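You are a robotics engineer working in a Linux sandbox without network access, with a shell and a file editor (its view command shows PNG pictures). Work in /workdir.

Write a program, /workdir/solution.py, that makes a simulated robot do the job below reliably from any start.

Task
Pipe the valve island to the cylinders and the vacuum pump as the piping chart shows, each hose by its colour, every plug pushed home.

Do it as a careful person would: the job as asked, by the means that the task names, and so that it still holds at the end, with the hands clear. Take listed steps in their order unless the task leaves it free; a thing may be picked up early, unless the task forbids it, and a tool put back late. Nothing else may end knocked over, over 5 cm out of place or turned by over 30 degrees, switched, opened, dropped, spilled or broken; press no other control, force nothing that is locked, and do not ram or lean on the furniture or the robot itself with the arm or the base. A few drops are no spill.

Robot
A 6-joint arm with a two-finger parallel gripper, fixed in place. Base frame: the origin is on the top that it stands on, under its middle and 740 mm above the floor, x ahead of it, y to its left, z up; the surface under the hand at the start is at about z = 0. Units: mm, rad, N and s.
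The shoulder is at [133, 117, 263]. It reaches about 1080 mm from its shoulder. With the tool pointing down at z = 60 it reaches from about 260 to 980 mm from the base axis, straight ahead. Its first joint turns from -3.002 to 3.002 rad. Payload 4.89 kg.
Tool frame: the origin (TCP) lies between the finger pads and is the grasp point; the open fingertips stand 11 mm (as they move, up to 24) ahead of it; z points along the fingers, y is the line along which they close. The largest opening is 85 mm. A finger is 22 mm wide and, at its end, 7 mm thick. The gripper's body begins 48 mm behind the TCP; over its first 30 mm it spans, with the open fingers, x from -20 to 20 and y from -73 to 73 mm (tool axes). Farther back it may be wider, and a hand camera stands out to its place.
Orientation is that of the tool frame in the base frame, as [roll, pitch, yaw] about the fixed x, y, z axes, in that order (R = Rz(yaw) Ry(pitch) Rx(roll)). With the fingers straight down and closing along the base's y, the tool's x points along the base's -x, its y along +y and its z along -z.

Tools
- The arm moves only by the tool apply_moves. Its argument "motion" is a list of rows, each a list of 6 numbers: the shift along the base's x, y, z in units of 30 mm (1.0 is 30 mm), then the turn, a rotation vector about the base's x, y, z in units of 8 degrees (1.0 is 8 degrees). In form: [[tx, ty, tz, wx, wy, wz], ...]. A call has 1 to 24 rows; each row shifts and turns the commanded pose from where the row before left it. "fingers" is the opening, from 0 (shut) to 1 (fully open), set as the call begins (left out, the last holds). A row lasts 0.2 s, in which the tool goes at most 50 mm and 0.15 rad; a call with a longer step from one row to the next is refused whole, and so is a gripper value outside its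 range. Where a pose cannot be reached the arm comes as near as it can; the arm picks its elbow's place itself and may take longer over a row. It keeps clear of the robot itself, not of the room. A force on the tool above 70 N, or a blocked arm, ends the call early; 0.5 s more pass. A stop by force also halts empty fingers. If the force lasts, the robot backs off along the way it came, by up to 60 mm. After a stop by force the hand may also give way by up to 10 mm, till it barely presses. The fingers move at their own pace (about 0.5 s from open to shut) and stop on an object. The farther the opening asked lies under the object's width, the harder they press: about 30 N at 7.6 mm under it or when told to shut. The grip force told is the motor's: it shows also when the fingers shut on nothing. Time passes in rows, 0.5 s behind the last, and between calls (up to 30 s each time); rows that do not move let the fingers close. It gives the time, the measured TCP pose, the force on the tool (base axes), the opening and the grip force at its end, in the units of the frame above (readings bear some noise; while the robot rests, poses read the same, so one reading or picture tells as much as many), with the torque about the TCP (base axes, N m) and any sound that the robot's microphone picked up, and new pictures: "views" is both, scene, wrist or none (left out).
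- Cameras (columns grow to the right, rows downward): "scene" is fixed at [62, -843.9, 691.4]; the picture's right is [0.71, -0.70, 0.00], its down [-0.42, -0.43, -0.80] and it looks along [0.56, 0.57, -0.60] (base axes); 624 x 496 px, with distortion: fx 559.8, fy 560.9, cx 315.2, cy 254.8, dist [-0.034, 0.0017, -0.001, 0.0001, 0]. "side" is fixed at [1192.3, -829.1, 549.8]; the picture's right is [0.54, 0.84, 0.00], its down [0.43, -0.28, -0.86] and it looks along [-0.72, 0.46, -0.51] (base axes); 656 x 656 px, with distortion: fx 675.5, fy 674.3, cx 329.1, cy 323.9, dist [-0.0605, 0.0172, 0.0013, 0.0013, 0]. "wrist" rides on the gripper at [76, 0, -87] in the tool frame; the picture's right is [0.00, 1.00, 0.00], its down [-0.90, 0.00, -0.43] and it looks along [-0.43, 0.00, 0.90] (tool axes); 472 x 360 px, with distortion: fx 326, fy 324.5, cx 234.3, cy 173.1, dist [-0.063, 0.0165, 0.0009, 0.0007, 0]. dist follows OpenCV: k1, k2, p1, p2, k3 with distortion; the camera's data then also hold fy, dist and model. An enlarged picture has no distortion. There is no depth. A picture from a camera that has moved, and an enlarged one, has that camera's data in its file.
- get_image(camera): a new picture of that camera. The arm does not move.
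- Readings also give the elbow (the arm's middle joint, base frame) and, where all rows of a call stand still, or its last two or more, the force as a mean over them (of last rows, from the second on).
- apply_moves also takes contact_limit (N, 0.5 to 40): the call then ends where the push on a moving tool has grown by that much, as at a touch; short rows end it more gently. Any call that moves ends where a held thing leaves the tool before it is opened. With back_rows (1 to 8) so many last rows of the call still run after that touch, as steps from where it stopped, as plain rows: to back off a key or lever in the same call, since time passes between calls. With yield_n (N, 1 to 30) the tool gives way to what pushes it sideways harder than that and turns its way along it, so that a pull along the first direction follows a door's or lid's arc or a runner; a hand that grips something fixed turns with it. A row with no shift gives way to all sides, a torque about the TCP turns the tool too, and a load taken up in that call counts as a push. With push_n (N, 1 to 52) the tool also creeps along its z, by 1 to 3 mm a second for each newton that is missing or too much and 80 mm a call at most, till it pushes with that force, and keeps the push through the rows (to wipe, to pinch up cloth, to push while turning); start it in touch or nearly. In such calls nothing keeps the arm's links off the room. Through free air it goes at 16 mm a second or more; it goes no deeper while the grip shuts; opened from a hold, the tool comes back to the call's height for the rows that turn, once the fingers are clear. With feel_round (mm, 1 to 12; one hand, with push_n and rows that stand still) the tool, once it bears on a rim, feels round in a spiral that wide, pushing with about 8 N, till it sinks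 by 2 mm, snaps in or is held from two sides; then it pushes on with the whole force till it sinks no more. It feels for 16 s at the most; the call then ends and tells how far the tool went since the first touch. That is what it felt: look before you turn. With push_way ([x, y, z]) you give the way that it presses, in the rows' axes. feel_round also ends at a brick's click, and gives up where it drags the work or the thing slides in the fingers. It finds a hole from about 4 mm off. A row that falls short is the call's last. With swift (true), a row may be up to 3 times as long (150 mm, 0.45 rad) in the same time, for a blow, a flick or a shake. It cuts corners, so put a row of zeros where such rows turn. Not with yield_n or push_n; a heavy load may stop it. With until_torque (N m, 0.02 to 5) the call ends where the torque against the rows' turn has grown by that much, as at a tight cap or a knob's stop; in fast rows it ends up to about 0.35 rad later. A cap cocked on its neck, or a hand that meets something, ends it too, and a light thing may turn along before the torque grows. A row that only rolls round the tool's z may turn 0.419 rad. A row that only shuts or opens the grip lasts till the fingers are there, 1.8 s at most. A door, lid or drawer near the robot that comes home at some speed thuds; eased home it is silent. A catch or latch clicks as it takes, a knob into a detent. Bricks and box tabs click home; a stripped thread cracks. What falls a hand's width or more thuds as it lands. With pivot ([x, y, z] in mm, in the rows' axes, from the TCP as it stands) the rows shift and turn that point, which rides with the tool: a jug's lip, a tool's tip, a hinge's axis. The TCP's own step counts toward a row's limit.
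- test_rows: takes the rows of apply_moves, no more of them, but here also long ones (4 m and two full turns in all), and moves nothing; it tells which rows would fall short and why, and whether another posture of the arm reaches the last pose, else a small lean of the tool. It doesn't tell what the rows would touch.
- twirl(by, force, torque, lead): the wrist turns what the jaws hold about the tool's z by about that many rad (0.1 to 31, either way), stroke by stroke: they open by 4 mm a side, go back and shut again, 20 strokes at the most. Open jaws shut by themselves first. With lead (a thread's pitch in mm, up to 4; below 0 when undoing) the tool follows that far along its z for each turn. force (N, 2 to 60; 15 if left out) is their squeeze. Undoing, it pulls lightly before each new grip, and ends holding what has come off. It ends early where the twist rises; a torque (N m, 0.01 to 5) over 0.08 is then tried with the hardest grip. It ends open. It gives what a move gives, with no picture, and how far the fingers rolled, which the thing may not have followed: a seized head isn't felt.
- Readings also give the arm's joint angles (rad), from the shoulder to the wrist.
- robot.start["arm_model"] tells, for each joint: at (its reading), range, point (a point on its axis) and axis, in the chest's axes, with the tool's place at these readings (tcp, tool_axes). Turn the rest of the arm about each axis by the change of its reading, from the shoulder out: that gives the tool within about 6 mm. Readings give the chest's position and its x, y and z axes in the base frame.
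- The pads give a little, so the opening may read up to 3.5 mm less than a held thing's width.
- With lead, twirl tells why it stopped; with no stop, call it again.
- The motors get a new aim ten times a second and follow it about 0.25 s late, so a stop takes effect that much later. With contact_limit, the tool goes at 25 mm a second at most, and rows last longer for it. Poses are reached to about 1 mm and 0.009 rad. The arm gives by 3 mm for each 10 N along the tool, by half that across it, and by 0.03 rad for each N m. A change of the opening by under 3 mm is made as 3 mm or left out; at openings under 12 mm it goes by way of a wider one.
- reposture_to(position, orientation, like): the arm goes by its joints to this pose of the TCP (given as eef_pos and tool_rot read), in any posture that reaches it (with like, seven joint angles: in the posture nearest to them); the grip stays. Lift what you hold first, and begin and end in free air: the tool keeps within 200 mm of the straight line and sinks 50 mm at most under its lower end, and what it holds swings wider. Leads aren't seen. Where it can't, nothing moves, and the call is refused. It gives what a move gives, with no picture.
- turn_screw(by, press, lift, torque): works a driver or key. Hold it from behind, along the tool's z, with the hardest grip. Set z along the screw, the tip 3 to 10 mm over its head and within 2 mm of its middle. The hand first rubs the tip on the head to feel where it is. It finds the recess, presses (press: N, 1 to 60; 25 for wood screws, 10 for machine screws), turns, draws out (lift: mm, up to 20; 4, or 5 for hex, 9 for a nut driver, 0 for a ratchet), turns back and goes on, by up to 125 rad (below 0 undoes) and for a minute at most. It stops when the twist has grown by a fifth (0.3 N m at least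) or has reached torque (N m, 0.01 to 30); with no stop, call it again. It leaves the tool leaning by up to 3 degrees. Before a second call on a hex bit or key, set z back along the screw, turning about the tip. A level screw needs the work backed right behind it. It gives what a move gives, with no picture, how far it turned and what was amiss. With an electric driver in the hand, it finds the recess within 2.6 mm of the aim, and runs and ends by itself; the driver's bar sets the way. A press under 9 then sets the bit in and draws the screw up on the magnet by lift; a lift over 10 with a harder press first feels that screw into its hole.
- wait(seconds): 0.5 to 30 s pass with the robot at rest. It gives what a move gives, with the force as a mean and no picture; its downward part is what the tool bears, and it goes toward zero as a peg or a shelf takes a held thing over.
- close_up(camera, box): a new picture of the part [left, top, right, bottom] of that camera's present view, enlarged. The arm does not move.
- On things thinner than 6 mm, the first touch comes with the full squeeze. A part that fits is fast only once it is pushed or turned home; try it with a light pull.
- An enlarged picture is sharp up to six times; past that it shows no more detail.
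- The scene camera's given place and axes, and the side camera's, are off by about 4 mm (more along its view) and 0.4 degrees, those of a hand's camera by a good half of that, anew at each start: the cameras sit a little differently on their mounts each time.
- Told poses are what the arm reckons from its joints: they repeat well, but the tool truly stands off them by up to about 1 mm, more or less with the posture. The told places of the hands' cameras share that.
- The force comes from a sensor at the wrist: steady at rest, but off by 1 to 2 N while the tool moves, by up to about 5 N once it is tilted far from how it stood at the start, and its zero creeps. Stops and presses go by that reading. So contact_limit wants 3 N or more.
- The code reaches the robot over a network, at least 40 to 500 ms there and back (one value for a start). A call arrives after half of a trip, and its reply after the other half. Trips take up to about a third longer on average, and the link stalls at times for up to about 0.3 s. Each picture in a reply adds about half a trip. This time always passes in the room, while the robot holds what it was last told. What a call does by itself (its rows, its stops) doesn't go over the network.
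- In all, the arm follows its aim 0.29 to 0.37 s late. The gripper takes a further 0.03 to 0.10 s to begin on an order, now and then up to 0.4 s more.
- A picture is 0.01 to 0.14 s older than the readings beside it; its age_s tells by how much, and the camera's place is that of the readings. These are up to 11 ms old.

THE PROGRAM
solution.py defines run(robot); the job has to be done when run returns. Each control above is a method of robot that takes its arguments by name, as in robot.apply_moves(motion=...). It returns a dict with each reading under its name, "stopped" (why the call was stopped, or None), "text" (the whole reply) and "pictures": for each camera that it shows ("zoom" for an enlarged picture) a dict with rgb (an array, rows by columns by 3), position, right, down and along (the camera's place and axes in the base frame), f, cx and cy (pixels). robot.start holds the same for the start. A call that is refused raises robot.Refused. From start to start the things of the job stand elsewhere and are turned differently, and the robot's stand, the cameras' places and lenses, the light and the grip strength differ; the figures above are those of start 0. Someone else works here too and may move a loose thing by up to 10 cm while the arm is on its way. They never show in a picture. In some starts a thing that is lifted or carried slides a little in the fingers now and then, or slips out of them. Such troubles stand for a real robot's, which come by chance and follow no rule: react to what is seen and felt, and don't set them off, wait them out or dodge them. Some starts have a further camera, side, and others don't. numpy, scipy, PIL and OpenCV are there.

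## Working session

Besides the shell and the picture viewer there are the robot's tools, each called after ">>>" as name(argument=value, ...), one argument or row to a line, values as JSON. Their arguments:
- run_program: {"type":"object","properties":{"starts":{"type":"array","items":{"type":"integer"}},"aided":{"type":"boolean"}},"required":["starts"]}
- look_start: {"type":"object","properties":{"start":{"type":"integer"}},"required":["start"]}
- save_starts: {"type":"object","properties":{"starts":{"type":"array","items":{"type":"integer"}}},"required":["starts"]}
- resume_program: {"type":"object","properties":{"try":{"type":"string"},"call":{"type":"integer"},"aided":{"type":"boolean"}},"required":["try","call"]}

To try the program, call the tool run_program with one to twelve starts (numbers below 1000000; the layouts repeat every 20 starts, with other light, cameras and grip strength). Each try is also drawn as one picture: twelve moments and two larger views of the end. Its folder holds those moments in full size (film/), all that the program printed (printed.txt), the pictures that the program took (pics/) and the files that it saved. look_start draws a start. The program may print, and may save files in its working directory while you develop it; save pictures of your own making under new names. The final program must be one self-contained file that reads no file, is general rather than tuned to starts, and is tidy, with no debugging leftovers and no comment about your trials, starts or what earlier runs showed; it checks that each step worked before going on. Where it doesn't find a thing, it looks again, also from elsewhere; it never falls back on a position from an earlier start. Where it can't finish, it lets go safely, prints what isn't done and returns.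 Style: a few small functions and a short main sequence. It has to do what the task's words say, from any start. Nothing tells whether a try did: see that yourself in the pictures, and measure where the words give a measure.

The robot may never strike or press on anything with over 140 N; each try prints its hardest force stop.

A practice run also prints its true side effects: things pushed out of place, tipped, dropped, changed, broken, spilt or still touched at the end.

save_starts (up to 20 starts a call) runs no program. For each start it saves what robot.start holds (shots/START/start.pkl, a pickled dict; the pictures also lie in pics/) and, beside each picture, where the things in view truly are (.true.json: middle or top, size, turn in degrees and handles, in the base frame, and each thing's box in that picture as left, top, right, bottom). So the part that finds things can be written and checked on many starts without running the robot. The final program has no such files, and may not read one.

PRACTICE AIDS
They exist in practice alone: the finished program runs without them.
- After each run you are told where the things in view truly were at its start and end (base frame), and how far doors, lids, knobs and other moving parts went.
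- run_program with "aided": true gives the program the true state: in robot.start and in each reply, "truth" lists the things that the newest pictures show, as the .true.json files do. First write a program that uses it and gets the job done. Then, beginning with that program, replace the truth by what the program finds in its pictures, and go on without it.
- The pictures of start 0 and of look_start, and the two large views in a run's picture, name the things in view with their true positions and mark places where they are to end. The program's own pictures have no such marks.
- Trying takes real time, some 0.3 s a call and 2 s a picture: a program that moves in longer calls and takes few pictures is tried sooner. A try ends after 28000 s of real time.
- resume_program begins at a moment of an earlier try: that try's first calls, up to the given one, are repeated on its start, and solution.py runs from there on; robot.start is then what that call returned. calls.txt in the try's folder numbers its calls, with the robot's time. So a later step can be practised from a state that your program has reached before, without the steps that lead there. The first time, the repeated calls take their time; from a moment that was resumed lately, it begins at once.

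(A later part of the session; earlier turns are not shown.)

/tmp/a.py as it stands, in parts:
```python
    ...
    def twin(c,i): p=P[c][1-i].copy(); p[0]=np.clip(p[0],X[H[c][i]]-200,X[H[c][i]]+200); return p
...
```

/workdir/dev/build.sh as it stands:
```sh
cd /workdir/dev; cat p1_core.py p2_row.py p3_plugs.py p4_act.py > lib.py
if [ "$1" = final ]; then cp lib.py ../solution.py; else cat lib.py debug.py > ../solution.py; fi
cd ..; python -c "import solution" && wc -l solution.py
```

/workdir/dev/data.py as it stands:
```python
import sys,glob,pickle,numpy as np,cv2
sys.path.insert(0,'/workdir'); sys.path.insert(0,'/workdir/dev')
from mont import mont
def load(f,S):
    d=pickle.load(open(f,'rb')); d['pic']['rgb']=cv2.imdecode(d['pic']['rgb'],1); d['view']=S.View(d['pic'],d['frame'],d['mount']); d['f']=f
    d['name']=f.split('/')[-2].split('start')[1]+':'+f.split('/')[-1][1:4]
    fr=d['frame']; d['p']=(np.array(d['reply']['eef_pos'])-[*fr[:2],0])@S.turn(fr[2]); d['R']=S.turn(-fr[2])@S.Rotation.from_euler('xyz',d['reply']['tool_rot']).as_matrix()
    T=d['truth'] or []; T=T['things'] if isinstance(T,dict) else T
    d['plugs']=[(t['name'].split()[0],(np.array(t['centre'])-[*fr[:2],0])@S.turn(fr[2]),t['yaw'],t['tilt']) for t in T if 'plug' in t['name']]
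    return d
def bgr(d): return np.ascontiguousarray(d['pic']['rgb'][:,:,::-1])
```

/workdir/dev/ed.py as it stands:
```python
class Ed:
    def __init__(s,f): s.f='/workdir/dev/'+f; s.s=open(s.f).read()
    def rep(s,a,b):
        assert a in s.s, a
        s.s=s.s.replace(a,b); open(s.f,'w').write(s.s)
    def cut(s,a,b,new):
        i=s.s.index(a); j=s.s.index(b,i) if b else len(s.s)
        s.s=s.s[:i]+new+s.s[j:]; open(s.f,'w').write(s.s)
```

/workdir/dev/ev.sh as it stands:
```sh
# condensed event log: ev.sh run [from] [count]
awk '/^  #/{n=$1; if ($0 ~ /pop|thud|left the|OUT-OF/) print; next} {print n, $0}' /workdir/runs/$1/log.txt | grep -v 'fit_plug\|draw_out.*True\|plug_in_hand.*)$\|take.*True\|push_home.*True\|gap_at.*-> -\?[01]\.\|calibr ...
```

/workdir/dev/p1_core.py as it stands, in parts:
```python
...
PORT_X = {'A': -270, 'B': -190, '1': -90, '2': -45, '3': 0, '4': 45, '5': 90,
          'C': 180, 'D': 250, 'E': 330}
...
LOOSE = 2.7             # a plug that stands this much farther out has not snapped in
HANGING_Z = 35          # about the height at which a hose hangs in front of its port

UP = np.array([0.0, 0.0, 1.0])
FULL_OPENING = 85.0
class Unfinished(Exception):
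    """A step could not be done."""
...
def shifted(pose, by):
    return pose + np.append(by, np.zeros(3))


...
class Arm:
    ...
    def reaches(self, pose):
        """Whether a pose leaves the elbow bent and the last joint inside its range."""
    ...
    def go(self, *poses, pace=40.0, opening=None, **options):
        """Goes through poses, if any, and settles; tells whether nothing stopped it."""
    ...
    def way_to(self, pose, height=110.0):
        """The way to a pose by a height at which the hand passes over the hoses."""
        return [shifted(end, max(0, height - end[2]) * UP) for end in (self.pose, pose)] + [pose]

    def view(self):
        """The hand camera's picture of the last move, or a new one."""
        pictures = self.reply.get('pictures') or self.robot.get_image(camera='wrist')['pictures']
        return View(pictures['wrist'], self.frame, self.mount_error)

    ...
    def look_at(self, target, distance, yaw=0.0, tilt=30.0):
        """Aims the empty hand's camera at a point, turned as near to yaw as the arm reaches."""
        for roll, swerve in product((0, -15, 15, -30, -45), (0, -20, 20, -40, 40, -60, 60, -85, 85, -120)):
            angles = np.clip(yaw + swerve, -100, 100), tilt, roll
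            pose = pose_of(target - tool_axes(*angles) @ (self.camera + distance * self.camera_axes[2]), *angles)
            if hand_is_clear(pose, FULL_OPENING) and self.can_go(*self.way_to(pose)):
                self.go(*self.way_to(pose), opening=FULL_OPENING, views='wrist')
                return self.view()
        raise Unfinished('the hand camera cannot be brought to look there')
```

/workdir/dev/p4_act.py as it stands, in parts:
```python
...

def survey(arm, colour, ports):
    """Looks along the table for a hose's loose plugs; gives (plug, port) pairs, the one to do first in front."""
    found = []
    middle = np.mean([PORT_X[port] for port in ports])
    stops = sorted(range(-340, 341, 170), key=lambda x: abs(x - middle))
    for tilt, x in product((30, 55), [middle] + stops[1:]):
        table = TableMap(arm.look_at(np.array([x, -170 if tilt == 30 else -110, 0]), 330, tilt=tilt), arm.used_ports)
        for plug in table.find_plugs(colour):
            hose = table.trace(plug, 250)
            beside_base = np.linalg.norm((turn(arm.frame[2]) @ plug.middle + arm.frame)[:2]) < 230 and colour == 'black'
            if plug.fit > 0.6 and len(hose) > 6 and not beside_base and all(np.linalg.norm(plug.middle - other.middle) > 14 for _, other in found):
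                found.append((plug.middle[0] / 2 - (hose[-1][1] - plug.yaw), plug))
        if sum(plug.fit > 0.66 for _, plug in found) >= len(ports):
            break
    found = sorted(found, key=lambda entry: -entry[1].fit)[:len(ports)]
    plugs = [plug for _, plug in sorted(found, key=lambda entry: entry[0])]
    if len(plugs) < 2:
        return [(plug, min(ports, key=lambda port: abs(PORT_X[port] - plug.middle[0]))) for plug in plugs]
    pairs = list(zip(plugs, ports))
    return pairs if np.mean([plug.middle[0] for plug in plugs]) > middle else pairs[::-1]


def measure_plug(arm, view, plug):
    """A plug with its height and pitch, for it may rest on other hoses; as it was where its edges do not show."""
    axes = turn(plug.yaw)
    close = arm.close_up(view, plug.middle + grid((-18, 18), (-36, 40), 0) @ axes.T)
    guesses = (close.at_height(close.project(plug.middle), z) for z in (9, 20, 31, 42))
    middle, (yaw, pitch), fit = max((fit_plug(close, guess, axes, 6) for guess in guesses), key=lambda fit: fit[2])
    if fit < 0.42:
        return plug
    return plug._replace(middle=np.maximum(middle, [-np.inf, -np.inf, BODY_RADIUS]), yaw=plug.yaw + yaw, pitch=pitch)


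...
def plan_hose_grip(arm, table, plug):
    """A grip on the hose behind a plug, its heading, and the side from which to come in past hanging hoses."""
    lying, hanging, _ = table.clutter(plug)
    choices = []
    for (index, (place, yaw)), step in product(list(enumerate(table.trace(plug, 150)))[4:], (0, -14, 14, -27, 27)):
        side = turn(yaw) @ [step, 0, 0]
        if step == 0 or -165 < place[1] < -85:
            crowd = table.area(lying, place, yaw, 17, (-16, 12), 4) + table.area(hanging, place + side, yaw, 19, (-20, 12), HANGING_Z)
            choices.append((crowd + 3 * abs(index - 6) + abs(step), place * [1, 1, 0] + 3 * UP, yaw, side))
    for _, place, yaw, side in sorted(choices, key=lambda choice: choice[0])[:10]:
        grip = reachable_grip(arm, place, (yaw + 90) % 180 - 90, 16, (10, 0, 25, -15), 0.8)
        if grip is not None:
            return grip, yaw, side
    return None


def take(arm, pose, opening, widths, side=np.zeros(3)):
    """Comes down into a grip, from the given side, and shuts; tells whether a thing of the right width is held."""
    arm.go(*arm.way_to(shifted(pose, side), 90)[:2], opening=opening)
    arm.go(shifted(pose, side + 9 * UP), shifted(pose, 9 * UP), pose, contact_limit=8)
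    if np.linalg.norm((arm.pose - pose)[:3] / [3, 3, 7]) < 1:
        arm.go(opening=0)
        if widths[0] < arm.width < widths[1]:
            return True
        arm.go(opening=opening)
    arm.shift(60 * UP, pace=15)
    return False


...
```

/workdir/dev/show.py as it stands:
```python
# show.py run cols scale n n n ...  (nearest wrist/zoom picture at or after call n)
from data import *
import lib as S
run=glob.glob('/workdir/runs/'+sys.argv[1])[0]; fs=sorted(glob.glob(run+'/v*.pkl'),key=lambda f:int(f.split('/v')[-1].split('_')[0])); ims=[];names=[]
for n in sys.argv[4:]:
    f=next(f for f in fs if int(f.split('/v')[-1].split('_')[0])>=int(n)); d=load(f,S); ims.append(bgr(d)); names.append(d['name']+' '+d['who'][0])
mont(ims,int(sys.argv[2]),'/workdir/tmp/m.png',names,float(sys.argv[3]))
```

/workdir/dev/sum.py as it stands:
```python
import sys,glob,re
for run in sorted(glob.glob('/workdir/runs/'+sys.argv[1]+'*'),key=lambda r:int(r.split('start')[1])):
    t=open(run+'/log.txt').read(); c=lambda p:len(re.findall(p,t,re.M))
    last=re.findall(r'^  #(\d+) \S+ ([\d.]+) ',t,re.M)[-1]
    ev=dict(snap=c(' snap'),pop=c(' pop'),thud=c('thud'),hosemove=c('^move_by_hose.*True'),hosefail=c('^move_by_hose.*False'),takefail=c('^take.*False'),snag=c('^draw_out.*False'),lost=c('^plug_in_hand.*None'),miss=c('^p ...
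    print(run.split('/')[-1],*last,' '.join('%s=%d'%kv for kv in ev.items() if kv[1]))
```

View /workdir/tmp/m.png

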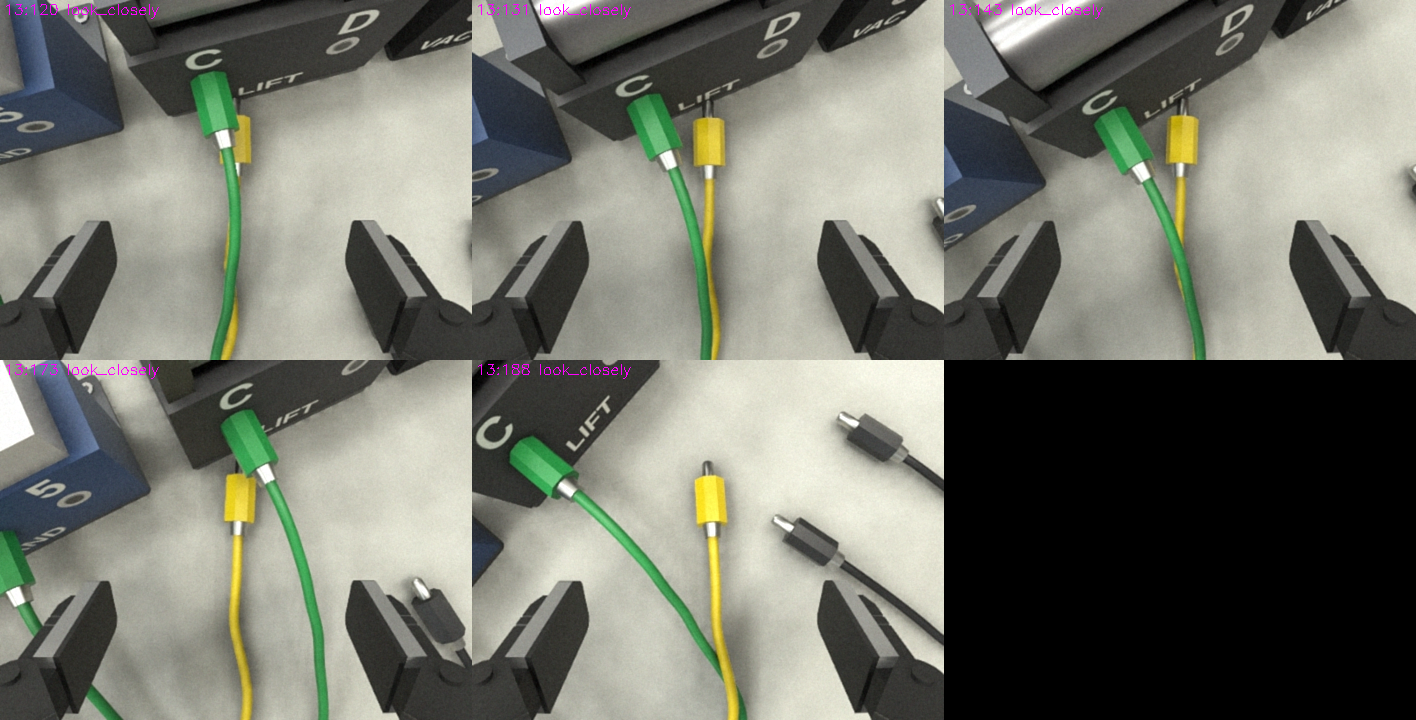

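```bash
cd /workdir/dev && cat > /tmp/e.py <<'EOF'
import sys; sys.path.insert(0,'/workdir/dev')
from ed import Ed
e=Ed('p4_act.py')
e.rep('''    pairs = list(zip(plugs, ports))
    return pairs if np.mean([plug.middle[0] for plug in plugs]) > middle else pairs[::-1]
''','''    pairs = list(zip(plugs, ports))
    return min(pairs, pairs[::-1], key=lambda order: awkwardness(order, arm.used_ports))
''')
e.rep('''def survey(arm''','''def awkwardness(order, used_ports):
    """How much a hose's first plug passes over the second, or leaves it under a hose that hangs from a port."""
    (_, port), (twin, twin_port) = order
    passing = (PORT_X[port] - twin.middle[0]) * np.sign(PORT_X[twin_port] - PORT_X[port])
    dragged_to = np.clip(twin.middle[0], PORT_X[port] - HOSE_SPAN, PORT_X[port] + HOSE_SPAN)
    return max(passing, -70) + passing / 20 + sum(max(0, 55 - abs(dragged_to - PORT_X[used])) for used in used_ports)


def survey(arm''')
e.rep('''    arm.go(shifted(pose, side + 9 * UP), shifted(pose, 9 * UP), pose, contact_limit=8)''',
'''    arm.go(shifted(pose, side + 17 * UP), shifted(pose, 17 * UP), pose, contact_limit=8)''')
e.rep("if step == 0 or -165 < place[1] < -85:","if step == 0 or -130 < place[1] < -85:")
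e.rep("    if fit < 0.42:\n        return plug\n","    if fit < 0.35:\n        return plug\n")
e=Ed('p1_core.py')
e.rep('''HANGING_Z = 35 ''','''HOSE_SPAN = 200         # a plug is dragged along once its twin is this far to the side
HANGING_Z = 35 ''')
e.rep('''        """Aims the empty hand's camera at a point, turned as near to yaw as the arm reaches."""''',
'''        """Aims the empty hand's camera at a point, turned as near to yaw as the arm reaches; else it only rises."""''')
e.rep('''                self.go(*self.way_to(pose), opening=FULL_OPENING, views='wrist')
                return self.view()
        raise Unfinished('the hand camera cannot be brought to look there')
''','''                break
        else:
            pose = self.way_to(pose, 200)[0]
        self.go(*self.way_to(pose), opening=FULL_OPENING, views='wrist')
        return self.view()
''')
EOF
python /tmp/e.py && sh build.sh
```

```text
905 solution.py
```

>>> run_program(
  starts=[22,23,24,25,27,29,31,39],
  aided=true,
)

```text
start 22: the program ran to its end; ended at 459 s after 200 calls; force stops 0; side effects: none; picture: runs/010_start22/film.png
truly, at the start (base frame, mm): blue air hose middle [233.0, -487.0, 4.0]; blue hose plug middle [135.0, -414.0, 9.0], turned 34.0 degrees; blue hose plug middle [201.0, -369.0, 9.0], turned 34.0 degrees; red air hose middle [361.0, -456.0, 4.0]; red hose plug middle [298.0, -351.0, 9.0], turned 12.0 degrees; red hose plug middle [376.0, -335.0, 9.0], turned 12.0 degrees; green air hose middle [480.0, -479.0, 4.0]; green hose plug middle [450.0, -360.0, 9.0], turned -5.0 degrees; green hose plug middle [530.0, -367.0, 9.0], turned -5.0 degrees; yellow air hose middle [662.0, -513.0, 4.0]; yellow hose plug middle [585.0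, -417.0, 9.0], turned 20.0 degrees; yellow hose plug middle [661.0, -390.0, 9.0], turned 20.0 degrees; black air hose middle [796.0, -572.0, 4.0]; black hose plug middle [735.0, -465.0, 9.0], turned 11.0 degrees; black hose plug middle [813.0, -451.0, 9.0], turned 11.0 degrees; piping chart middle [449.0, -24.0, 133.0], turned 3.0 degrees
truly, at the end (base frame, mm): blue air hose middle [293.0, -405.0, 35.0]; blue hose plug middle [180.0, -302.0, 50.0], turned 1.0 degrees; blue hose plug middle [405.0, -302.0, 50.0], turned -1.0 degrees; red air hose middle [309.0, -414.0, 27.0]; red hose plug middle [260.0, -302.0, 50.0], turned 0.0 degrees; red hose plug middle [360.0, -302.0, 50.0], turned 0.0 degrees; green air hose middle [562.0, -413.0, 27.0]; green hose plug middle [495.0, -302.0, 50.0], turned 0.0 degrees; green hose plug middle [630.0, -302.0, 50.0], turned 0.0 degrees; yellow air hose middle [575.0, -399.0, 32.0]; yellow hose plug middle [450.0, -302.0, 50.0], turned 1.0 degrees; yellow hose plug middle [700.0, -302.0, 50.0], turned -1.0 degrees; black air hose middle [659.0, -403.0, 36.0]; black hose plug middle [540.0, -302.0, 50.0], turned 0.0 degrees; black hose plug middle [780.0, -302.0, 50.0], turned -2.0 degrees; piping chart middle [483.0, -64.0, 133.0], turned 11.0 degrees

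start 23: the program ran to its end; ended at 1407 s after 774 calls; force stops 0; side effects: none; picture: runs/010_start23/film.png
truly, at the start (base frame, mm): blue air hose middle [259.0, -566.0, 4.0]; blue hose plug middle [204.0, -456.0, 9.0], turned 8.0 degrees; blue hose plug middle [283.0, -446.0, 9.0], turned 8.0 degrees; red air hose middle [406.0, -455.0, 4.0]; red hose plug middle [374.0, -337.0, 9.0], turned -4.0 degrees; red hose plug middle [453.0, -342.0, 9.0], turned -4.0 degrees; green air hose middle [558.0, -464.0, 4.0]; green hose plug middle [515.0, -349.0, 9.0], turned 1.0 degrees; green hose plug middle [596.0, -347.0, 9.0], turned 1.0 degrees; yellow air hose middle [661.0, -521.0, 5.0]; yellow hose plug middle [575.0, -435.0, 10.0], turned 26.0 degrees; yellow hose plug middle [643.0, -400.0, 9.0], turned 27.0 degrees; black air hose middle [770.0, -540.0, 4.0]; black hose plug middle [711.0, -432.0, 9.0], turned 10.0 degrees; black hose plug middle [790.0, -419.0, 9.0], turned 10.0 degrees; piping chart middle [596.0, -30.0, 133.0], turned -5.0 degrees
truly, at the end (base frame, mm): blue air hose middle [393.0, -405.0, 35.0]; blue hose plug middle [280.0, -302.0, 50.0], turned 0.0 degrees; blue hose plug middle [505.0, -302.0, 50.0], turned -1.0 degrees; red air hose middle [409.0, -414.0, 28.0]; red hose plug middle [360.0, -302.0, 50.0], turned 0.0 degrees; red hose plug middle [460.0, -302.0, 50.0], turned 0.0 degrees; green air hose middle [663.0, -413.0, 26.0]; green hose plug middle [595.0, -302.0, 50.0], turned 0.0 degrees; green hose plug middle [730.0, -302.0, 50.0], turned 0.0 degrees; yellow air hose middle [674.0, -400.0, 30.0]; yellow hose plug middle [551.0, -302.0, 50.0], turned 2.0 degrees; yellow hose plug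 middle [799.0, -302.0, 49.0], turned -1.0 degrees; black air hose middle [767.0, -394.0, 40.0]; black hose plug middle [640.0, -302.0, 50.0], turned 5.0 degrees; black hose plug middle [880.0, -302.0, 50.0], turned 0.0 degrees; piping chart middle [596.0, -30.0, 133.0], turned -5.0 degrees

start 24: the program ran to its end; ended at 381 s after 202 calls; force stops 0; side effects: none; picture: runs/010_start24/film.png
truly, at the start (base frame, mm): blue air hose middle [244.0, -497.0, 4.0]; blue hose plug middle [170.0, -399.0, 9.0], turned 18.0 degrees; blue hose plug middle [246.0, -375.0, 9.0], turned 18.0 degrees; red air hose middle [408.0, -482.0, 4.0]; red hose plug middle [340.0, -381.0, 9.0], turned 15.0 degrees; red hose plug middle [417.0, -360.0, 9.0], turned 15.0 degrees; green air hose middle [565.0, -457.0, 4.0]; green hose plug middle [504.0, -358.0, 9.0], turned 20.0 degrees; green hose plug middle [579.0, -331.0, 9.0], turned 19.0 degrees; yellow air hose middle [664.0, -508.0, 4.0]; yellow hose plug middle [601.0, -403.0, 9.0], turned 12.0 degrees; yellow hose plug middle [680.0, -387.0, 9.0], turned 12.0 degrees; black air hose middle [795.0, -429.0, 4.0]; black hose plug middle [774.0, -308.0, 9.0], turned -9.0 degrees; black hose plug middle [853.0, -321.0, 9.0], turned -9.0 degrees
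truly, at the end (base frame, mm): blue air hose middle [343.0, -355.0, 35.0]; blue hose plug middle [230.0, -252.0, 50.0], turned 1.0 degrees; blue hose plug middle [455.0, -252.0, 50.0], turned -1.0 degrees; red air hose middle [359.0, -364.0, 27.0]; red hose plug middle [310.0, -252.0, 50.0], turned 0.0 degrees; red hose plug middle [410.0, -252.0, 50.0], turned 0.0 degrees; green air hose middle [600.0, -361.0, 28.0]; green hose plug middle [545.0, -252.0, 50.0], turned 0.0 degrees; green hose plug middle [680.0, -252.0, 50.0], turned 0.0 degrees; yellow air hose middle [625.0, -350.0, 32.0]; yellow hose plug middle [500.0, -252.0, 50.0], turned 0.0 degrees; yellow hose plug middle [750.0, -252.0, 50.0], turned -1.0 degrees; black air hose middle [709.0, -353.0, 36.0]; black hose plug middle [590.0, -252.0, 50.0], turned 1.0 degrees; black hose plug middle [830.0, -252.0, 50.0], turned -1.0 degrees; piping chart middle [484.0, 0.0, 133.0], turned -4.0 degrees

start 25: the program ran to its end; ended at 463 s after 202 calls; force stops 0; side effects: none; picture: runs/010_start25/film.png
truly, at the start (base frame, mm): blue air hose middle [176.0, -519.0, 4.0]; blue hose plug middle [185.0, -397.0, 9.0], turned -23.0 degrees; blue hose plug middle [259.0, -428.0, 9.0], turned -23.0 degrees; red air hose middle [313.0, -408.0, 4.0]; red hose plug middle [274.0, -288.0, 9.0], turned -7.0 degrees; red hose plug middle [354.0, -297.0, 9.0], turned -7.0 degrees; green air hose middle [491.0, -458.0, 4.0]; green hose plug middle [452.0, -342.0, 9.0], turned 0.0 degrees; green hose plug middle [532.0, -343.0, 9.0], turned 0.0 degrees; yellow air hose middle [650.0, -405.0, 4.0]; yellow hose plug middle [652.0, -282.0, 9.0], turned -20.0 degrees; yellow hose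 plug middle [727.0, -310.0, 9.0], turned -20.0 degrees; black air hose middle [847.0, -486.0, 4.0]; black hose plug middle [796.0, -375.0, 9.0], turned 5.0 degrees; black hose plug middle [875.0, -367.0, 9.0], turned 5.0 degrees
truly, at the end (base frame, mm): blue air hose middle [343.0, -355.0, 35.0]; blue hose plug middle [230.0, -252.0, 50.0], turned 1.0 degrees; blue hose plug middle [455.0, -252.0, 50.0], turned -1.0 degrees; red air hose middle [371.0, -364.0, 29.0]; red hose plug middle [310.0, -252.0, 50.0], turned 0.0 degrees; red hose plug middle [410.0, -252.0, 50.0], turned 0.0 degrees; green air hose middle [613.0, -363.0, 28.0]; green hose plug middle [545.0, -252.0, 50.0], turned 0.0 degrees; green hose plug middle [680.0, -252.0, 50.0], turned 0.0 degrees; yellow air hose middle [625.0, -350.0, 32.0]; yellow hose plug middle [501.0, -252.0, 50.0], turned 1.0 degrees; yellow hose plug middle [749.0, -252.0, 50.0], turned -2.0 degrees; black air hose middle [709.0, -353.0, 36.0]; black hose plug middle [590.0, -252.0, 50.0], turned 0.0 degrees; black hose plug middle [830.0, -252.0, 50.0], turned -1.0 degrees; piping chart middle [496.0, -12.0, 133.0], turned 3.0 degrees

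start 27: the program ran to its end; ended at 590 s after 287 calls; force stops 0; side effects: none; picture: runs/010_start27/film.png
truly, at the start (base frame, mm): blue air hose middle [334.0, -444.0, 9.0]; blue hose plug middle [224.0, -393.0, 9.0], turned 47.0 degrees; blue hose plug middle [267.0, -344.0, 10.0], turned 51.0 degrees; red air hose middle [383.0, -436.0, 4.0]; red hose plug middle [367.0, -314.0, 9.0], turned -11.0 degrees; red hose plug middle [437.0, -329.0, 9.0], turned -6.0 degrees; green air hose middle [510.0, -390.0, 4.0]; green hose plug middle [498.0, -268.0, 9.0], turned -13.0 degrees; green hose plug middle [575.0, -286.0, 9.0], turned -13.0 degrees; yellow air hose middle [646.0, -461.0, 4.0]; yellow hose plug middle [635.0, -339.0, 9.0], turned -14.0 degrees; yellow hose plug middle [713.0, -359.0, 9.0], turned -14.0 degrees; black air hose middle [879.0, -382.0, 4.0]; black hose plug middle [845.0, -264.0, 9.0], turned -3.0 degrees; black hose plug middle [925.0, -268.0, 9.0], turned -3.0 degrees; piping chart middle [639.0, 54.0, 133.0], turned -5.0 degrees
truly, at the end (base frame, mm): blue air hose middle [397.0, -290.0, 48.0]; blue hose plug middle [505.0, -202.0, 50.0], turned -1.0 degrees; blue hose plug middle [280.0, -202.0, 50.0], turned 0.0 degrees; red air hose middle [411.0, -314.0, 26.0]; red hose plug middle [360.0, -202.0, 50.0], turned 0.0 degrees; red hose plug middle [460.0, -202.0, 50.0], turned 0.0 degrees; green air hose middle [655.0, -312.0, 28.0]; green hose plug middle [595.0, -202.0, 50.0], turned 0.0 degrees; green hose plug middle [730.0, -202.0, 50.0], turned -1.0 degrees; yellow air hose middle [676.0, -299.0, 32.0]; yellow hose plug middle [550.0, -202.0, 50.0], turned 1.0 degrees; yellow hose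 plug middle [800.0, -202.0, 50.0], turned 0.0 degrees; black air hose middle [760.0, -303.0, 37.0]; black hose plug middle [640.0, -202.0, 50.0], turned 0.0 degrees; black hose plug middle [880.0, -202.0, 50.0], turned 0.0 degrees; piping chart middle [639.0, 54.0, 133.0], turned -5.0 degrees

start 29: the program ran to its end; ended at 407 s after 198 calls; force stops 0; side effects: none; picture: runs/010_start29/film.png
truly, at the start (base frame, mm): blue air hose middle [341.0, -486.0, 4.0]; blue hose plug middle [270.0, -386.0, 9.0], turned 16.0 degrees; blue hose plug middle [347.0, -364.0, 9.0], turned 16.0 degrees; red air hose middle [568.0, -440.0, 4.0]; red hose plug middle [533.0, -325.0, 9.0], turned -2.0 degrees; red hose plug middle [613.0, -325.0, 9.0], turned -3.0 degrees; green air hose middle [587.0, -438.0, 6.0]; green hose plug middle [591.0, -317.0, 9.0], turned -20.0 degrees; green hose plug middle [650.0, -337.0, 9.0], turned -13.0 degrees; yellow air hose middle [762.0, -463.0, 4.0]; yellow hose plug middle [742.0, -346.0, 9.0], turned -11.0 degrees; yellow hose plug middle [821.0, -352.0, 9.0], turned -12.0 degrees; black air hose middle [868.0, -488.0, 4.0]; black hose plug middle [869.0, -362.0, 9.0], turned -17.0 degrees; black hose plug middle [941.0, -394.0, 9.0], turned -18.0 degrees; piping chart middle [461.0, 0.0, 133.0], turned 3.0 degrees
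truly, at the end (base frame, mm): blue air hose middle [443.0, -355.0, 35.0]; blue hose plug middle [330.0, -252.0, 50.0], turned 1.0 degrees; blue hose plug middle [555.0, -252.0, 50.0], turned -1.0 degrees; red air hose middle [459.0, -364.0, 28.0]; red hose plug middle [410.0, -252.0, 50.0], turned 0.0 degrees; red hose plug middle [510.0, -252.0, 50.0], turned 0.0 degrees; green air hose middle [714.0, -363.0, 28.0]; green hose plug middle [645.0, -252.0, 50.0], turned 1.0 degrees; green hose plug middle [780.0, -252.0, 50.0], turned 0.0 degrees; yellow air hose middle [725.0, -350.0, 33.0]; yellow hose plug middle [600.0, -252.0, 50.0], turned 1.0 degrees; yellow hose plug middle [850.0, -252.0, 50.0], turned -1.0 degrees; black air hose middle [809.0, -353.0, 38.0]; black hose plug middle [690.0, -252.0, 50.0], turned 0.0 degrees; black hose plug middle [930.0, -252.0, 50.0], turned -1.0 degrees

start 31: the program ran to its end; ended at 426 s after 198 calls; force stops 0; side effects: none; picture: runs/010_start31/film.png
truly, at the start (base frame, mm): blue air hose middle [234.0, -408.0, 4.0]; blue hose plug middle [156.0, -313.0, 9.0], turned 21.0 degrees; blue hose plug middle [231.0, -285.0, 9.0], turned 21.0 degrees; red air hose middle [349.0, -432.0, 4.0]; red hose plug middle [349.0, -310.0, 9.0], turned -19.0 degrees; red hose plug middle [425.0, -336.0, 9.0], turned -19.0 degrees; green air hose middle [462.0, -381.0, 4.0]; green hose plug middle [483.0, -258.0, 9.0], turned -31.0 degrees; green hose plug middle [552.0, -300.0, 9.0], turned -31.0 degrees; yellow air hose middle [745.0, -378.0, 4.0]; yellow hose plug middle [642.0, -314.0, 9.0], turned 38.0 degrees; yellow hose plug middle [703.0, -263.0, 9.0], turned 40.0 degrees; black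 air hose middle [808.0, -440.0, 7.0]; black hose plug middle [813.0, -320.0, 10.0], turned -20.0 degrees; black hose plug middle [875.0, -338.0, 10.0], turned -16.0 degrees
truly, at the end (base frame, mm): blue air hose middle [343.0, -305.0, 35.0]; blue hose plug middle [230.0, -202.0, 50.0], turned 1.0 degrees; blue hose plug middle [455.0, -202.0, 50.0], turned -1.0 degrees; red air hose middle [359.0, -314.0, 28.0]; red hose plug middle [310.0, -202.0, 50.0], turned 0.0 degrees; red hose plug middle [410.0, -202.0, 50.0], turned 0.0 degrees; green air hose middle [617.0, -313.0, 29.0]; green hose plug middle [545.0, -202.0, 50.0], turned 0.0 degrees; green hose plug middle [680.0, -202.0, 50.0], turned 0.0 degrees; yellow air hose middle [625.0, -300.0, 33.0]; yellow hose plug middle [500.0, -202.0, 50.0], turned 1.0 degrees; yellow hose plug middle [750.0, -202.0, 50.0], turned -1.0 degrees; black air hose middle [709.0, -303.0, 37.0]; black hose plug middle [590.0, -202.0, 50.0], turned 1.0 degrees; black hose plug middle [830.0, -202.0, 50.0], turned -1.0 degrees; piping chart middle [525.0, 50.0, 133.0], turned -5.0 degrees

start 39: the program ran to its end; ended at 455 s after 217 calls; force stops 0; side effects: none; picture: runs/010_start39/film.png
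truly, at the start (base frame, mm): blue air hose middle [276.0, -469.0, 4.0]; blue hose plug middle [248.0, -350.0, 9.0], turned -6.0 degrees; blue hose plug middle [328.0, -358.0, 9.0], turned -6.0 degrees; red air hose middle [451.0, -499.0, 4.0]; red hose plug middle [380.0, -399.0, 9.0], turned 16.0 degrees; red hose plug middle [457.0, -376.0, 9.0], turned 16.0 degrees; green air hose middle [610.0, -497.0, 6.0]; green hose plug middle [558.0, -383.0, 9.0], turned 7.0 degrees; green hose plug middle [641.0, -381.0, 9.0], turned 6.0 degrees; yellow air hose middle [695.0, -525.0, 6.0]; yellow hose plug middle [703.0, -408.0, 10.0], turned -25.0 degrees; yellow hose plug middle [778.0, -429.0, 10.0], turned -24.0 degrees; black air hose middle [918.0, -489.0, 4.0]; black hose plug middle [926.0, -367.0, 9.0], turned -23.0 degrees; black hose plug middle [1000.0, -398.0, 9.0], turned -23.0 degrees; piping chart middle [609.0, -40.0, 133.0], turned -6.0 degrees
truly, at the end (base frame, mm): blue air hose middle [443.0, -403.0, 30.0]; blue hose plug middle [330.0, -302.0, 50.0], turned 0.0 degrees; blue hose plug middle [555.0, -302.0, 50.0], turned 0.0 degrees; red air hose middle [460.0, -415.0, 31.0]; red hose plug middle [410.0, -302.0, 50.0], turned 0.0 degrees; red hose plug middle [510.0, -302.0, 50.0], turned 0.0 degrees; green air hose middle [712.0, -413.0, 27.0]; green hose plug middle [645.0, -302.0, 50.0], turned 0.0 degrees; green hose plug middle [780.0, -302.0, 50.0], turned 0.0 degrees; yellow air hose middle [724.0, -400.0, 36.0]; yellow hose plug middle [600.0, -302.0, 50.0], turned 1.0 degrees; yellow hose plug middle [849.0, -302.0, 50.0], turned -2.0 degrees; black air hose middle [810.0, -403.0, 38.0]; black hose plug middle [690.0, -302.0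, 50.0], turned 1.0 degrees; black hose plug middle [930.0, -302.0, 50.0], turned -1.0 degrees; piping chart middle [609.0, -40.0, 133.0], turned -6.0 degrees
```

```bash
cd /workdir; python dev/sum.py 010; sh dev/ev.sh 010_start23 14 130
```

```text
010_start22 200 458.5 snap=10 insp=1
010_start23 774 1407.4 snap=10 hosemove=2 hosefail=28 takefail=7 insp=4 unseen=29
010_start24 202 381.0 snap=10 insp=1
010_start25 202 462.7 snap=10 insp=1
010_start27 287 589.5 snap=10 hosemove=3 press=2 insp=2
010_start29 198 406.6 snap=10 insp=1
010_start31 198 425.5 snap=10 insp=1
010_start39 217 454.6 snap=10 hosemove=1 insp=1
#83 plug_in (red 1 ) -> True
#83 == (yellow (3 D))
#87 look ((yellow [ 72 -112] 8.71 0.90 -2.01))
#87    grip None
#87    hosegrip ([ 83 -206 25 2 10 0 ] 2.71 [0 0 0])
#98 put_down ([ 13 -204 28 2 10 0 ]) -> None
#98    hosemove True
#102 look ((yellow [ 4 -110] 6.18 0.98 0.86))
#102    grip ([ 6 -122 26 6 30 0 ] 29)
#116 plug_in (yellow 3 ) -> True
#124 look ((yellow [127 -79] -32.68 0.98 0.95))
#124    grip ([121 -89 26 -32 30 0 ] 29)
#138 plug_in (yellow D ) -> True
#138 == (blue (A 2))
#146 look ((blue [-265 -159] 7.43 0.98 1.27))
#146    grip ([-263 -171 26 7 30 0 ] 29)
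#160 plug_in (blue 2 ) -> True
#164 look ((blue [-250 -154] 69.32 0.98 1.25))
#164    grip ([-239 -158 26 69 30 0 ] 29)
#178 plug_in (blue A ) -> True
#178 == (black (5 E))
#200 look ((black [ 239 -131] 9.72 0.97 1.09))
#200    grip ([ 241 -140 26 9 20 0 ] 29)
#214 plug_in (black E ) -> True
#230 look ((black [ 180 -151] -114 0 0.00))
#230    grip None
#230    hosegrip None
#230    hosemove False
#246 look ((black [ 180 -150] -111 0 0.00))
#246    grip None
#246    hosegrip None
#246    hosemove False
#262 look ((black [ 180 -151] -114 0 0.00))
#262    grip None
#262    hosegrip None
#262    hosemove False
#278 look ((black [ 180 -151] -111 0 0.00))
#278    grip None
#278    hosegrip None
#278    hosemove False
#294 look ((black [ 180 -151] -111 0 0.00))
#294    grip None
#294    hosegrip ([ 144 -135 25 57 10 0 ] -123 [0 0 0])
#300 take ([ 144 -135 25 57 10 0 ] 16 (1.50 8) [0 0 0]) -> False
#300    hosemove False
#316 look ((black [ 180 -151] -111 0 0.00))
#316    grip None
#316    hosegrip None
#316    hosemove False
#332 look ((black [ 180 -151] -111 0 0.00))
#332    grip None
#332    hosegrip None
#332    hosemove False
#348 look ((black [ 180 -150] -111 0 0.00))
#348    grip None
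#348    hosegrip None
#348    hosemove False
#364 look ((black [ 180 -151] -111 0 0.00))
#364    grip None
#364    hosegrip None
#364    hosemove False
#370 inspect (.) -> {'E', 'A', '1', '4', 'C', '3', 'D', 'B', '2'}
#370 == (green (4 C))
#370 == (red (B 1))
#370 == (yellow (3 D))
#370 == (blue (A 2))
#370 == (black (5 E))
#386 look ((black [ 180 -151] -111 0 0.00))
#386    grip None
#386    hosegrip None
#386    hosemove False
#402 look ((black [ 180 -151] -111 0 0.00))
#402    grip None
#402    hosegrip None
#402    hosemove False
#418 look ((black [ 180 -151] -111 0 0.00))
#418    grip None
#418    hosegrip ([ 144 -135 25 60 10 0 ] -120 [0 0 0])
#424 take ([ 144 -135 25 60 10 0 ] 16 (1.50 8) [0 0 0]) -> False
#424    hosemove False
#440 look ((black [ 180 -151] -111 0 0.00))
#440    grip None
#440    hosegrip None
#440    hosemove False
#456 look ((black [ 180 -151] -111 0 0.00))
#456    grip None
#456    hosegrip None
#456    hosemove False
#472 look ((black [ 180 -151] -111 0 0.00))
#472    grip None
#472    hosegrip None
#472    hosemove False
#488 look ((black [ 180 -151] -111 0 0.00))
#488    grip None
#488    hosegrip None
#488    hosemove False
#504 look ((black [ 181 -151] -111 0 0.00))
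#504    grip None
#504    hosegrip ([ 144 -136 25 60 10 0 ] -120 [0 0 0])
#510 take ([ 144 -136 25 60 10 0 ] 16 (1.50 8) [0 0 0]) -> False
#510    hosemove False
#526 look ((black [ 181 -151] -111 0 0.00))
#526    grip None
#526    hosegrip ([ 144 -136 25 60 10 0 ] -120 [0 0 0])
#532 take ([ 144 -136 25 60 10 0 ] 16 (1.50 8) [0 0 0]) -> False
#532    hosemove False
#548 look ((black [ 181 -151] -111 0 0.00))
#548    grip None
#548    hosegrip ([ 144 -136 25 63 10 0 ] -117 [0 0 0])
#554 take ([ 144 -136 25 63 10 0 ] 16 (1.50 8) [0 0 0]) -> False
#554    hosemove False
#560 inspect (.) -> {'E', 'A', '1', '4', 'C', '3', 'D', 'B', '2'}
#560 == (green (4 C))
#560 == (red (B 1))
#560 == (yellow (3 D))
#560 == (blue (A 2))
#560 == (black (5 E))
#576 look ((black [ 181 -150] -111 0 0.00))
#576    grip None
#576    hosegrip None
#576    hosemove False
#592 look ((black [ 181 -151] -111 0 0.00))
#592    grip None
#592    hosegrip ([ 144 -136 25 60 10 0 ] -120 [0 0 0])
#598 take ([ 144 -136 25 60 10 0 ] 16 (1.50 8) [0 0 0]) -> False
#598    hosemove False
#612 look ((black [ 189 -162] 63 0 0.00))
#612    grip None
#612    hosegrip ([ 239 -187 23 54 0 0 ] 54 [0 0 0])
#622 put_down ([ 152 -135 26 41 0 0 ]) -> None
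```

```bash
cd /workdir/dev && sh ev.sh 010_start23 144 40; python show.py 010_start23 3 1.0 200 216 218 228 230 612
```

```text
#622    hosemove True
#626 look ((black [ 178 -154] 36 0.68 0.00))
#626    grip ([ 183 -161 26 36 20 0 ] 23)
#633 take ([ 183 -161 26 36 20 0 ] 23 (17 20.50)) -> False
#647 look ((black [-82 -20] 90 0 0.00))
#647    grip None
#647    hosegrip None
#647    hosemove False
#661 look ((black [263 -96] 0 0 0.00))
#661    grip None
#661    hosegrip None
#661    hosemove False
#675 look ((black [-82 -20] 90 0 0.00))
#675    grip None
#675    hosegrip None
#675    hosemove False
#689 look ((black [-83 -21] 90 0 0.00))
#689    grip None
#689    hosegrip None
#689    hosemove False
#703 look ((black [-83 -20] 87 0 0.00))
#703    grip None
#703    hosegrip None
#703    hosemove False
#717 look ((black [-82 -20] 90 0 0.00))
#717    grip None
#717    hosegrip None
#717    hosemove False
#723 inspect (.) -> {'E', 'A', '1', '4', 'C', '3', 'D', 'B', '2'}
#723 == (green (4 C))
#723 == (red (B 1))
#723 == (yellow (3 D))
#723 == (blue (A 2))
#723 == (black (5 E))
#737 look ((black [263 -97] 0 0 0.00))
#737    grip None
#737    hosegrip None
#737    hosemove False
#753 look ((black [279 -98] -94.00 0.95 -24.01))
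#753    grip ([268 -97 26 -94 30 0 ] 29)
```

View /workdir/tmp/m.png

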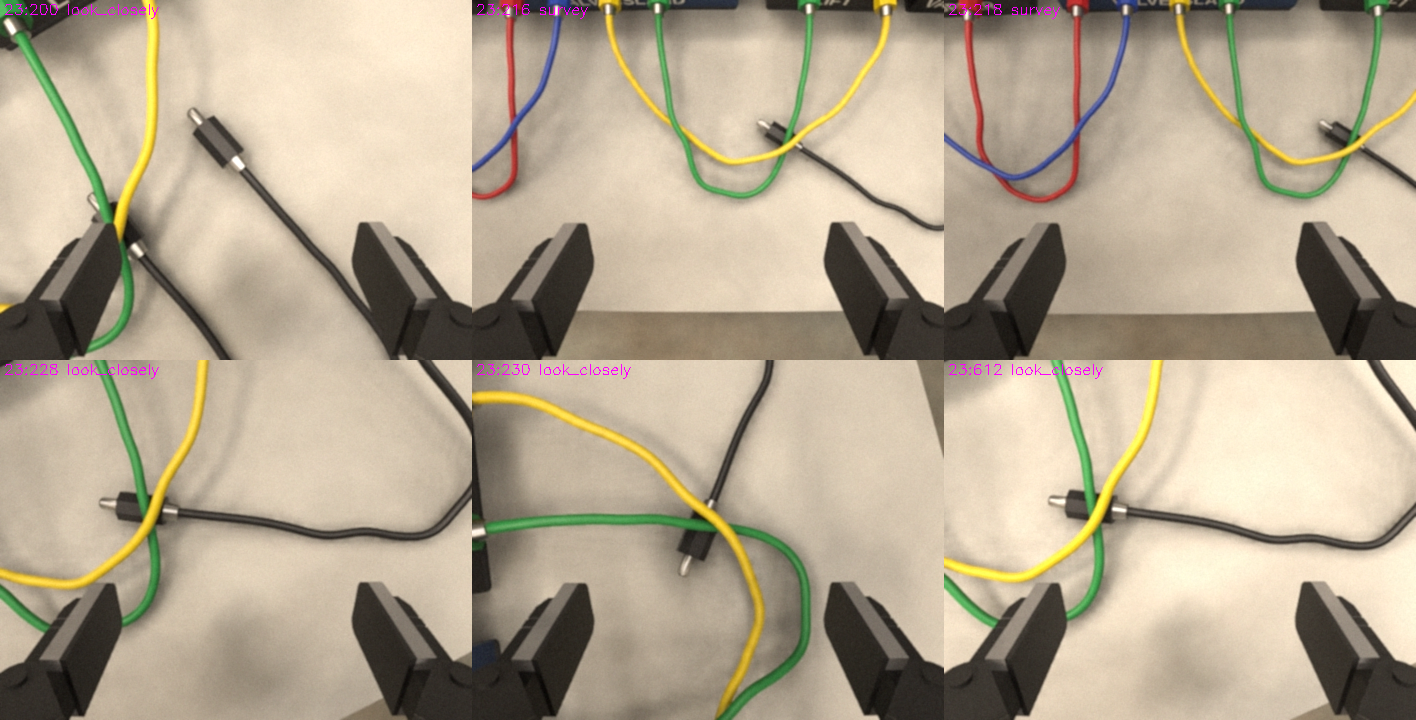

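```bash
cd /workdir/dev && python show.py 010_start23 3 1.0 626 635 639 643 661 753; sed -n '/#629 /,/#634 /p' ../runs/010_start23/log.txt | head -8| cut -c1-150; cat t_find.py
```

```text
  #629 fetch/take 1148.7 [ 182.9 -160.9   89.9   35.6   20.1   -0.2] F [1.0, 0.5, 1.0] w 22.8   
  #630 fetch/take 1152.3 [ 182.8 -161.1   27.3   36.2   20.2   -0.2] F [1.1, 1.3, 2.0] w 22.8   
  #631 fetch/take 1153.5 [ 182.6 -161.    27.3   36.1   19.7   -0.1] F [1.1, -0.2, 0.9] w 0.0   
  #632 fetch/take 1154.6 [ 182.6 -161.    27.3   36.1   19.7   -0.1] F [1.6, 0.5, 0.9] w 22.8   
  #633 fetch/take 1156.6 [ 182.9 -161.    87.    36.1   19.7   -0.1] F [1.3, 0.6, 0.2] w 22.8   
take (. [ 183.1 -161.    26.9   36.    20.     0. ] 23 (17 20.50)) -> False
  #635 survey/look_at 1159.2 [  90.  -219.7  214.1    0.3   30.     0.1] F [1.0, 0.8, 0.0] w 85.1   
  #637 survey/look_at 1161.7 [  -0.9 -219.2  213.2   -0.2   30.     0.1] F [1.5, 0.4, 0.1] w 85.1   
from data import *
import lib as S, time
np.set_printoptions(precision=1,suppress=True)
bad=[];E=[];t=time.time();n=0;good=[]
for run in sorted(glob.glob(sys.argv[1])):
    ds=[load(f,S) for f in sorted(glob.glob(run+'/v*wrist.pkl'))]
    print(run,S.piping_in(ds[4]['view']),len(S.chart_dots(ds[4]['view'])))
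    for d in ds[5:]:
        if d['reply']['width']<80: continue
        v=d['view']; n+=1
        used=[p for p in S.PORT_X if any(np.linalg.norm(c-S.port_place(p))<25 for _,c,_,_ in d['plugs'])]
        m=S.TableMap(v,used); T=[(col,c,yaw) for col,c,yaw,_ in d['plugs'] if c[2]<30]; msg=''
        for p in m.plugs:
            c=p.middle+S.turn(p.yaw)@[0,2.5,0]
            e=[(np.linalg.norm((c-tc)[:2]),(p.yaw-ty+180)%360-180) for col,tc,ty in T if col==p.colour]
            if not e or min(e)[0]>6 or abs(min(e)[1])>12: msg+=' false %s %s %d %.2f %s'%(p.colour,p.middle,p.yaw,p.fit,np.array(min(e)) if e else '')
            else: E.append(min(e)); good.append(p.fit)
        for col,tc,ty in T:
            if v.sample(tc+S.grid((-10,0,10),(-20,0,15),0)@S.turn(ty).T,m.seen).min()>.9 and not any(p.colour==col and np.linalg.norm(p.middle-tc)<9 for p in m.plugs): msg+=' missed %s %s'%(col,tc)
        if msg:
            print(d['name'],msg); im=bgr(d)
            for p in m.plugs:
                cv2.polylines(im,[np.int32(v.project(p.middle+np.array([[-9,-14,0],[9,-14,0],[9,14,0],[0,27,0],[-9,14,0]])@S.turn(p.yaw).T))],True,(255,0,255))
                cv2.polylines(im,[np.int32(v.project([q for q,_ in m.trace(p,200)]))],False,(255,255,0))
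            bad.append((im,d['name']))
print(n,(time.time()-t)/n,len(E),np.sqrt((np.array(E)**2).mean(0)),np.percentile(good,[0,1,5,50])*100)
if bad: mont([b[0] for b in bad[:12]],4,'/workdir/tmp/m.png',[b[1] for b in bad],0.8)
```

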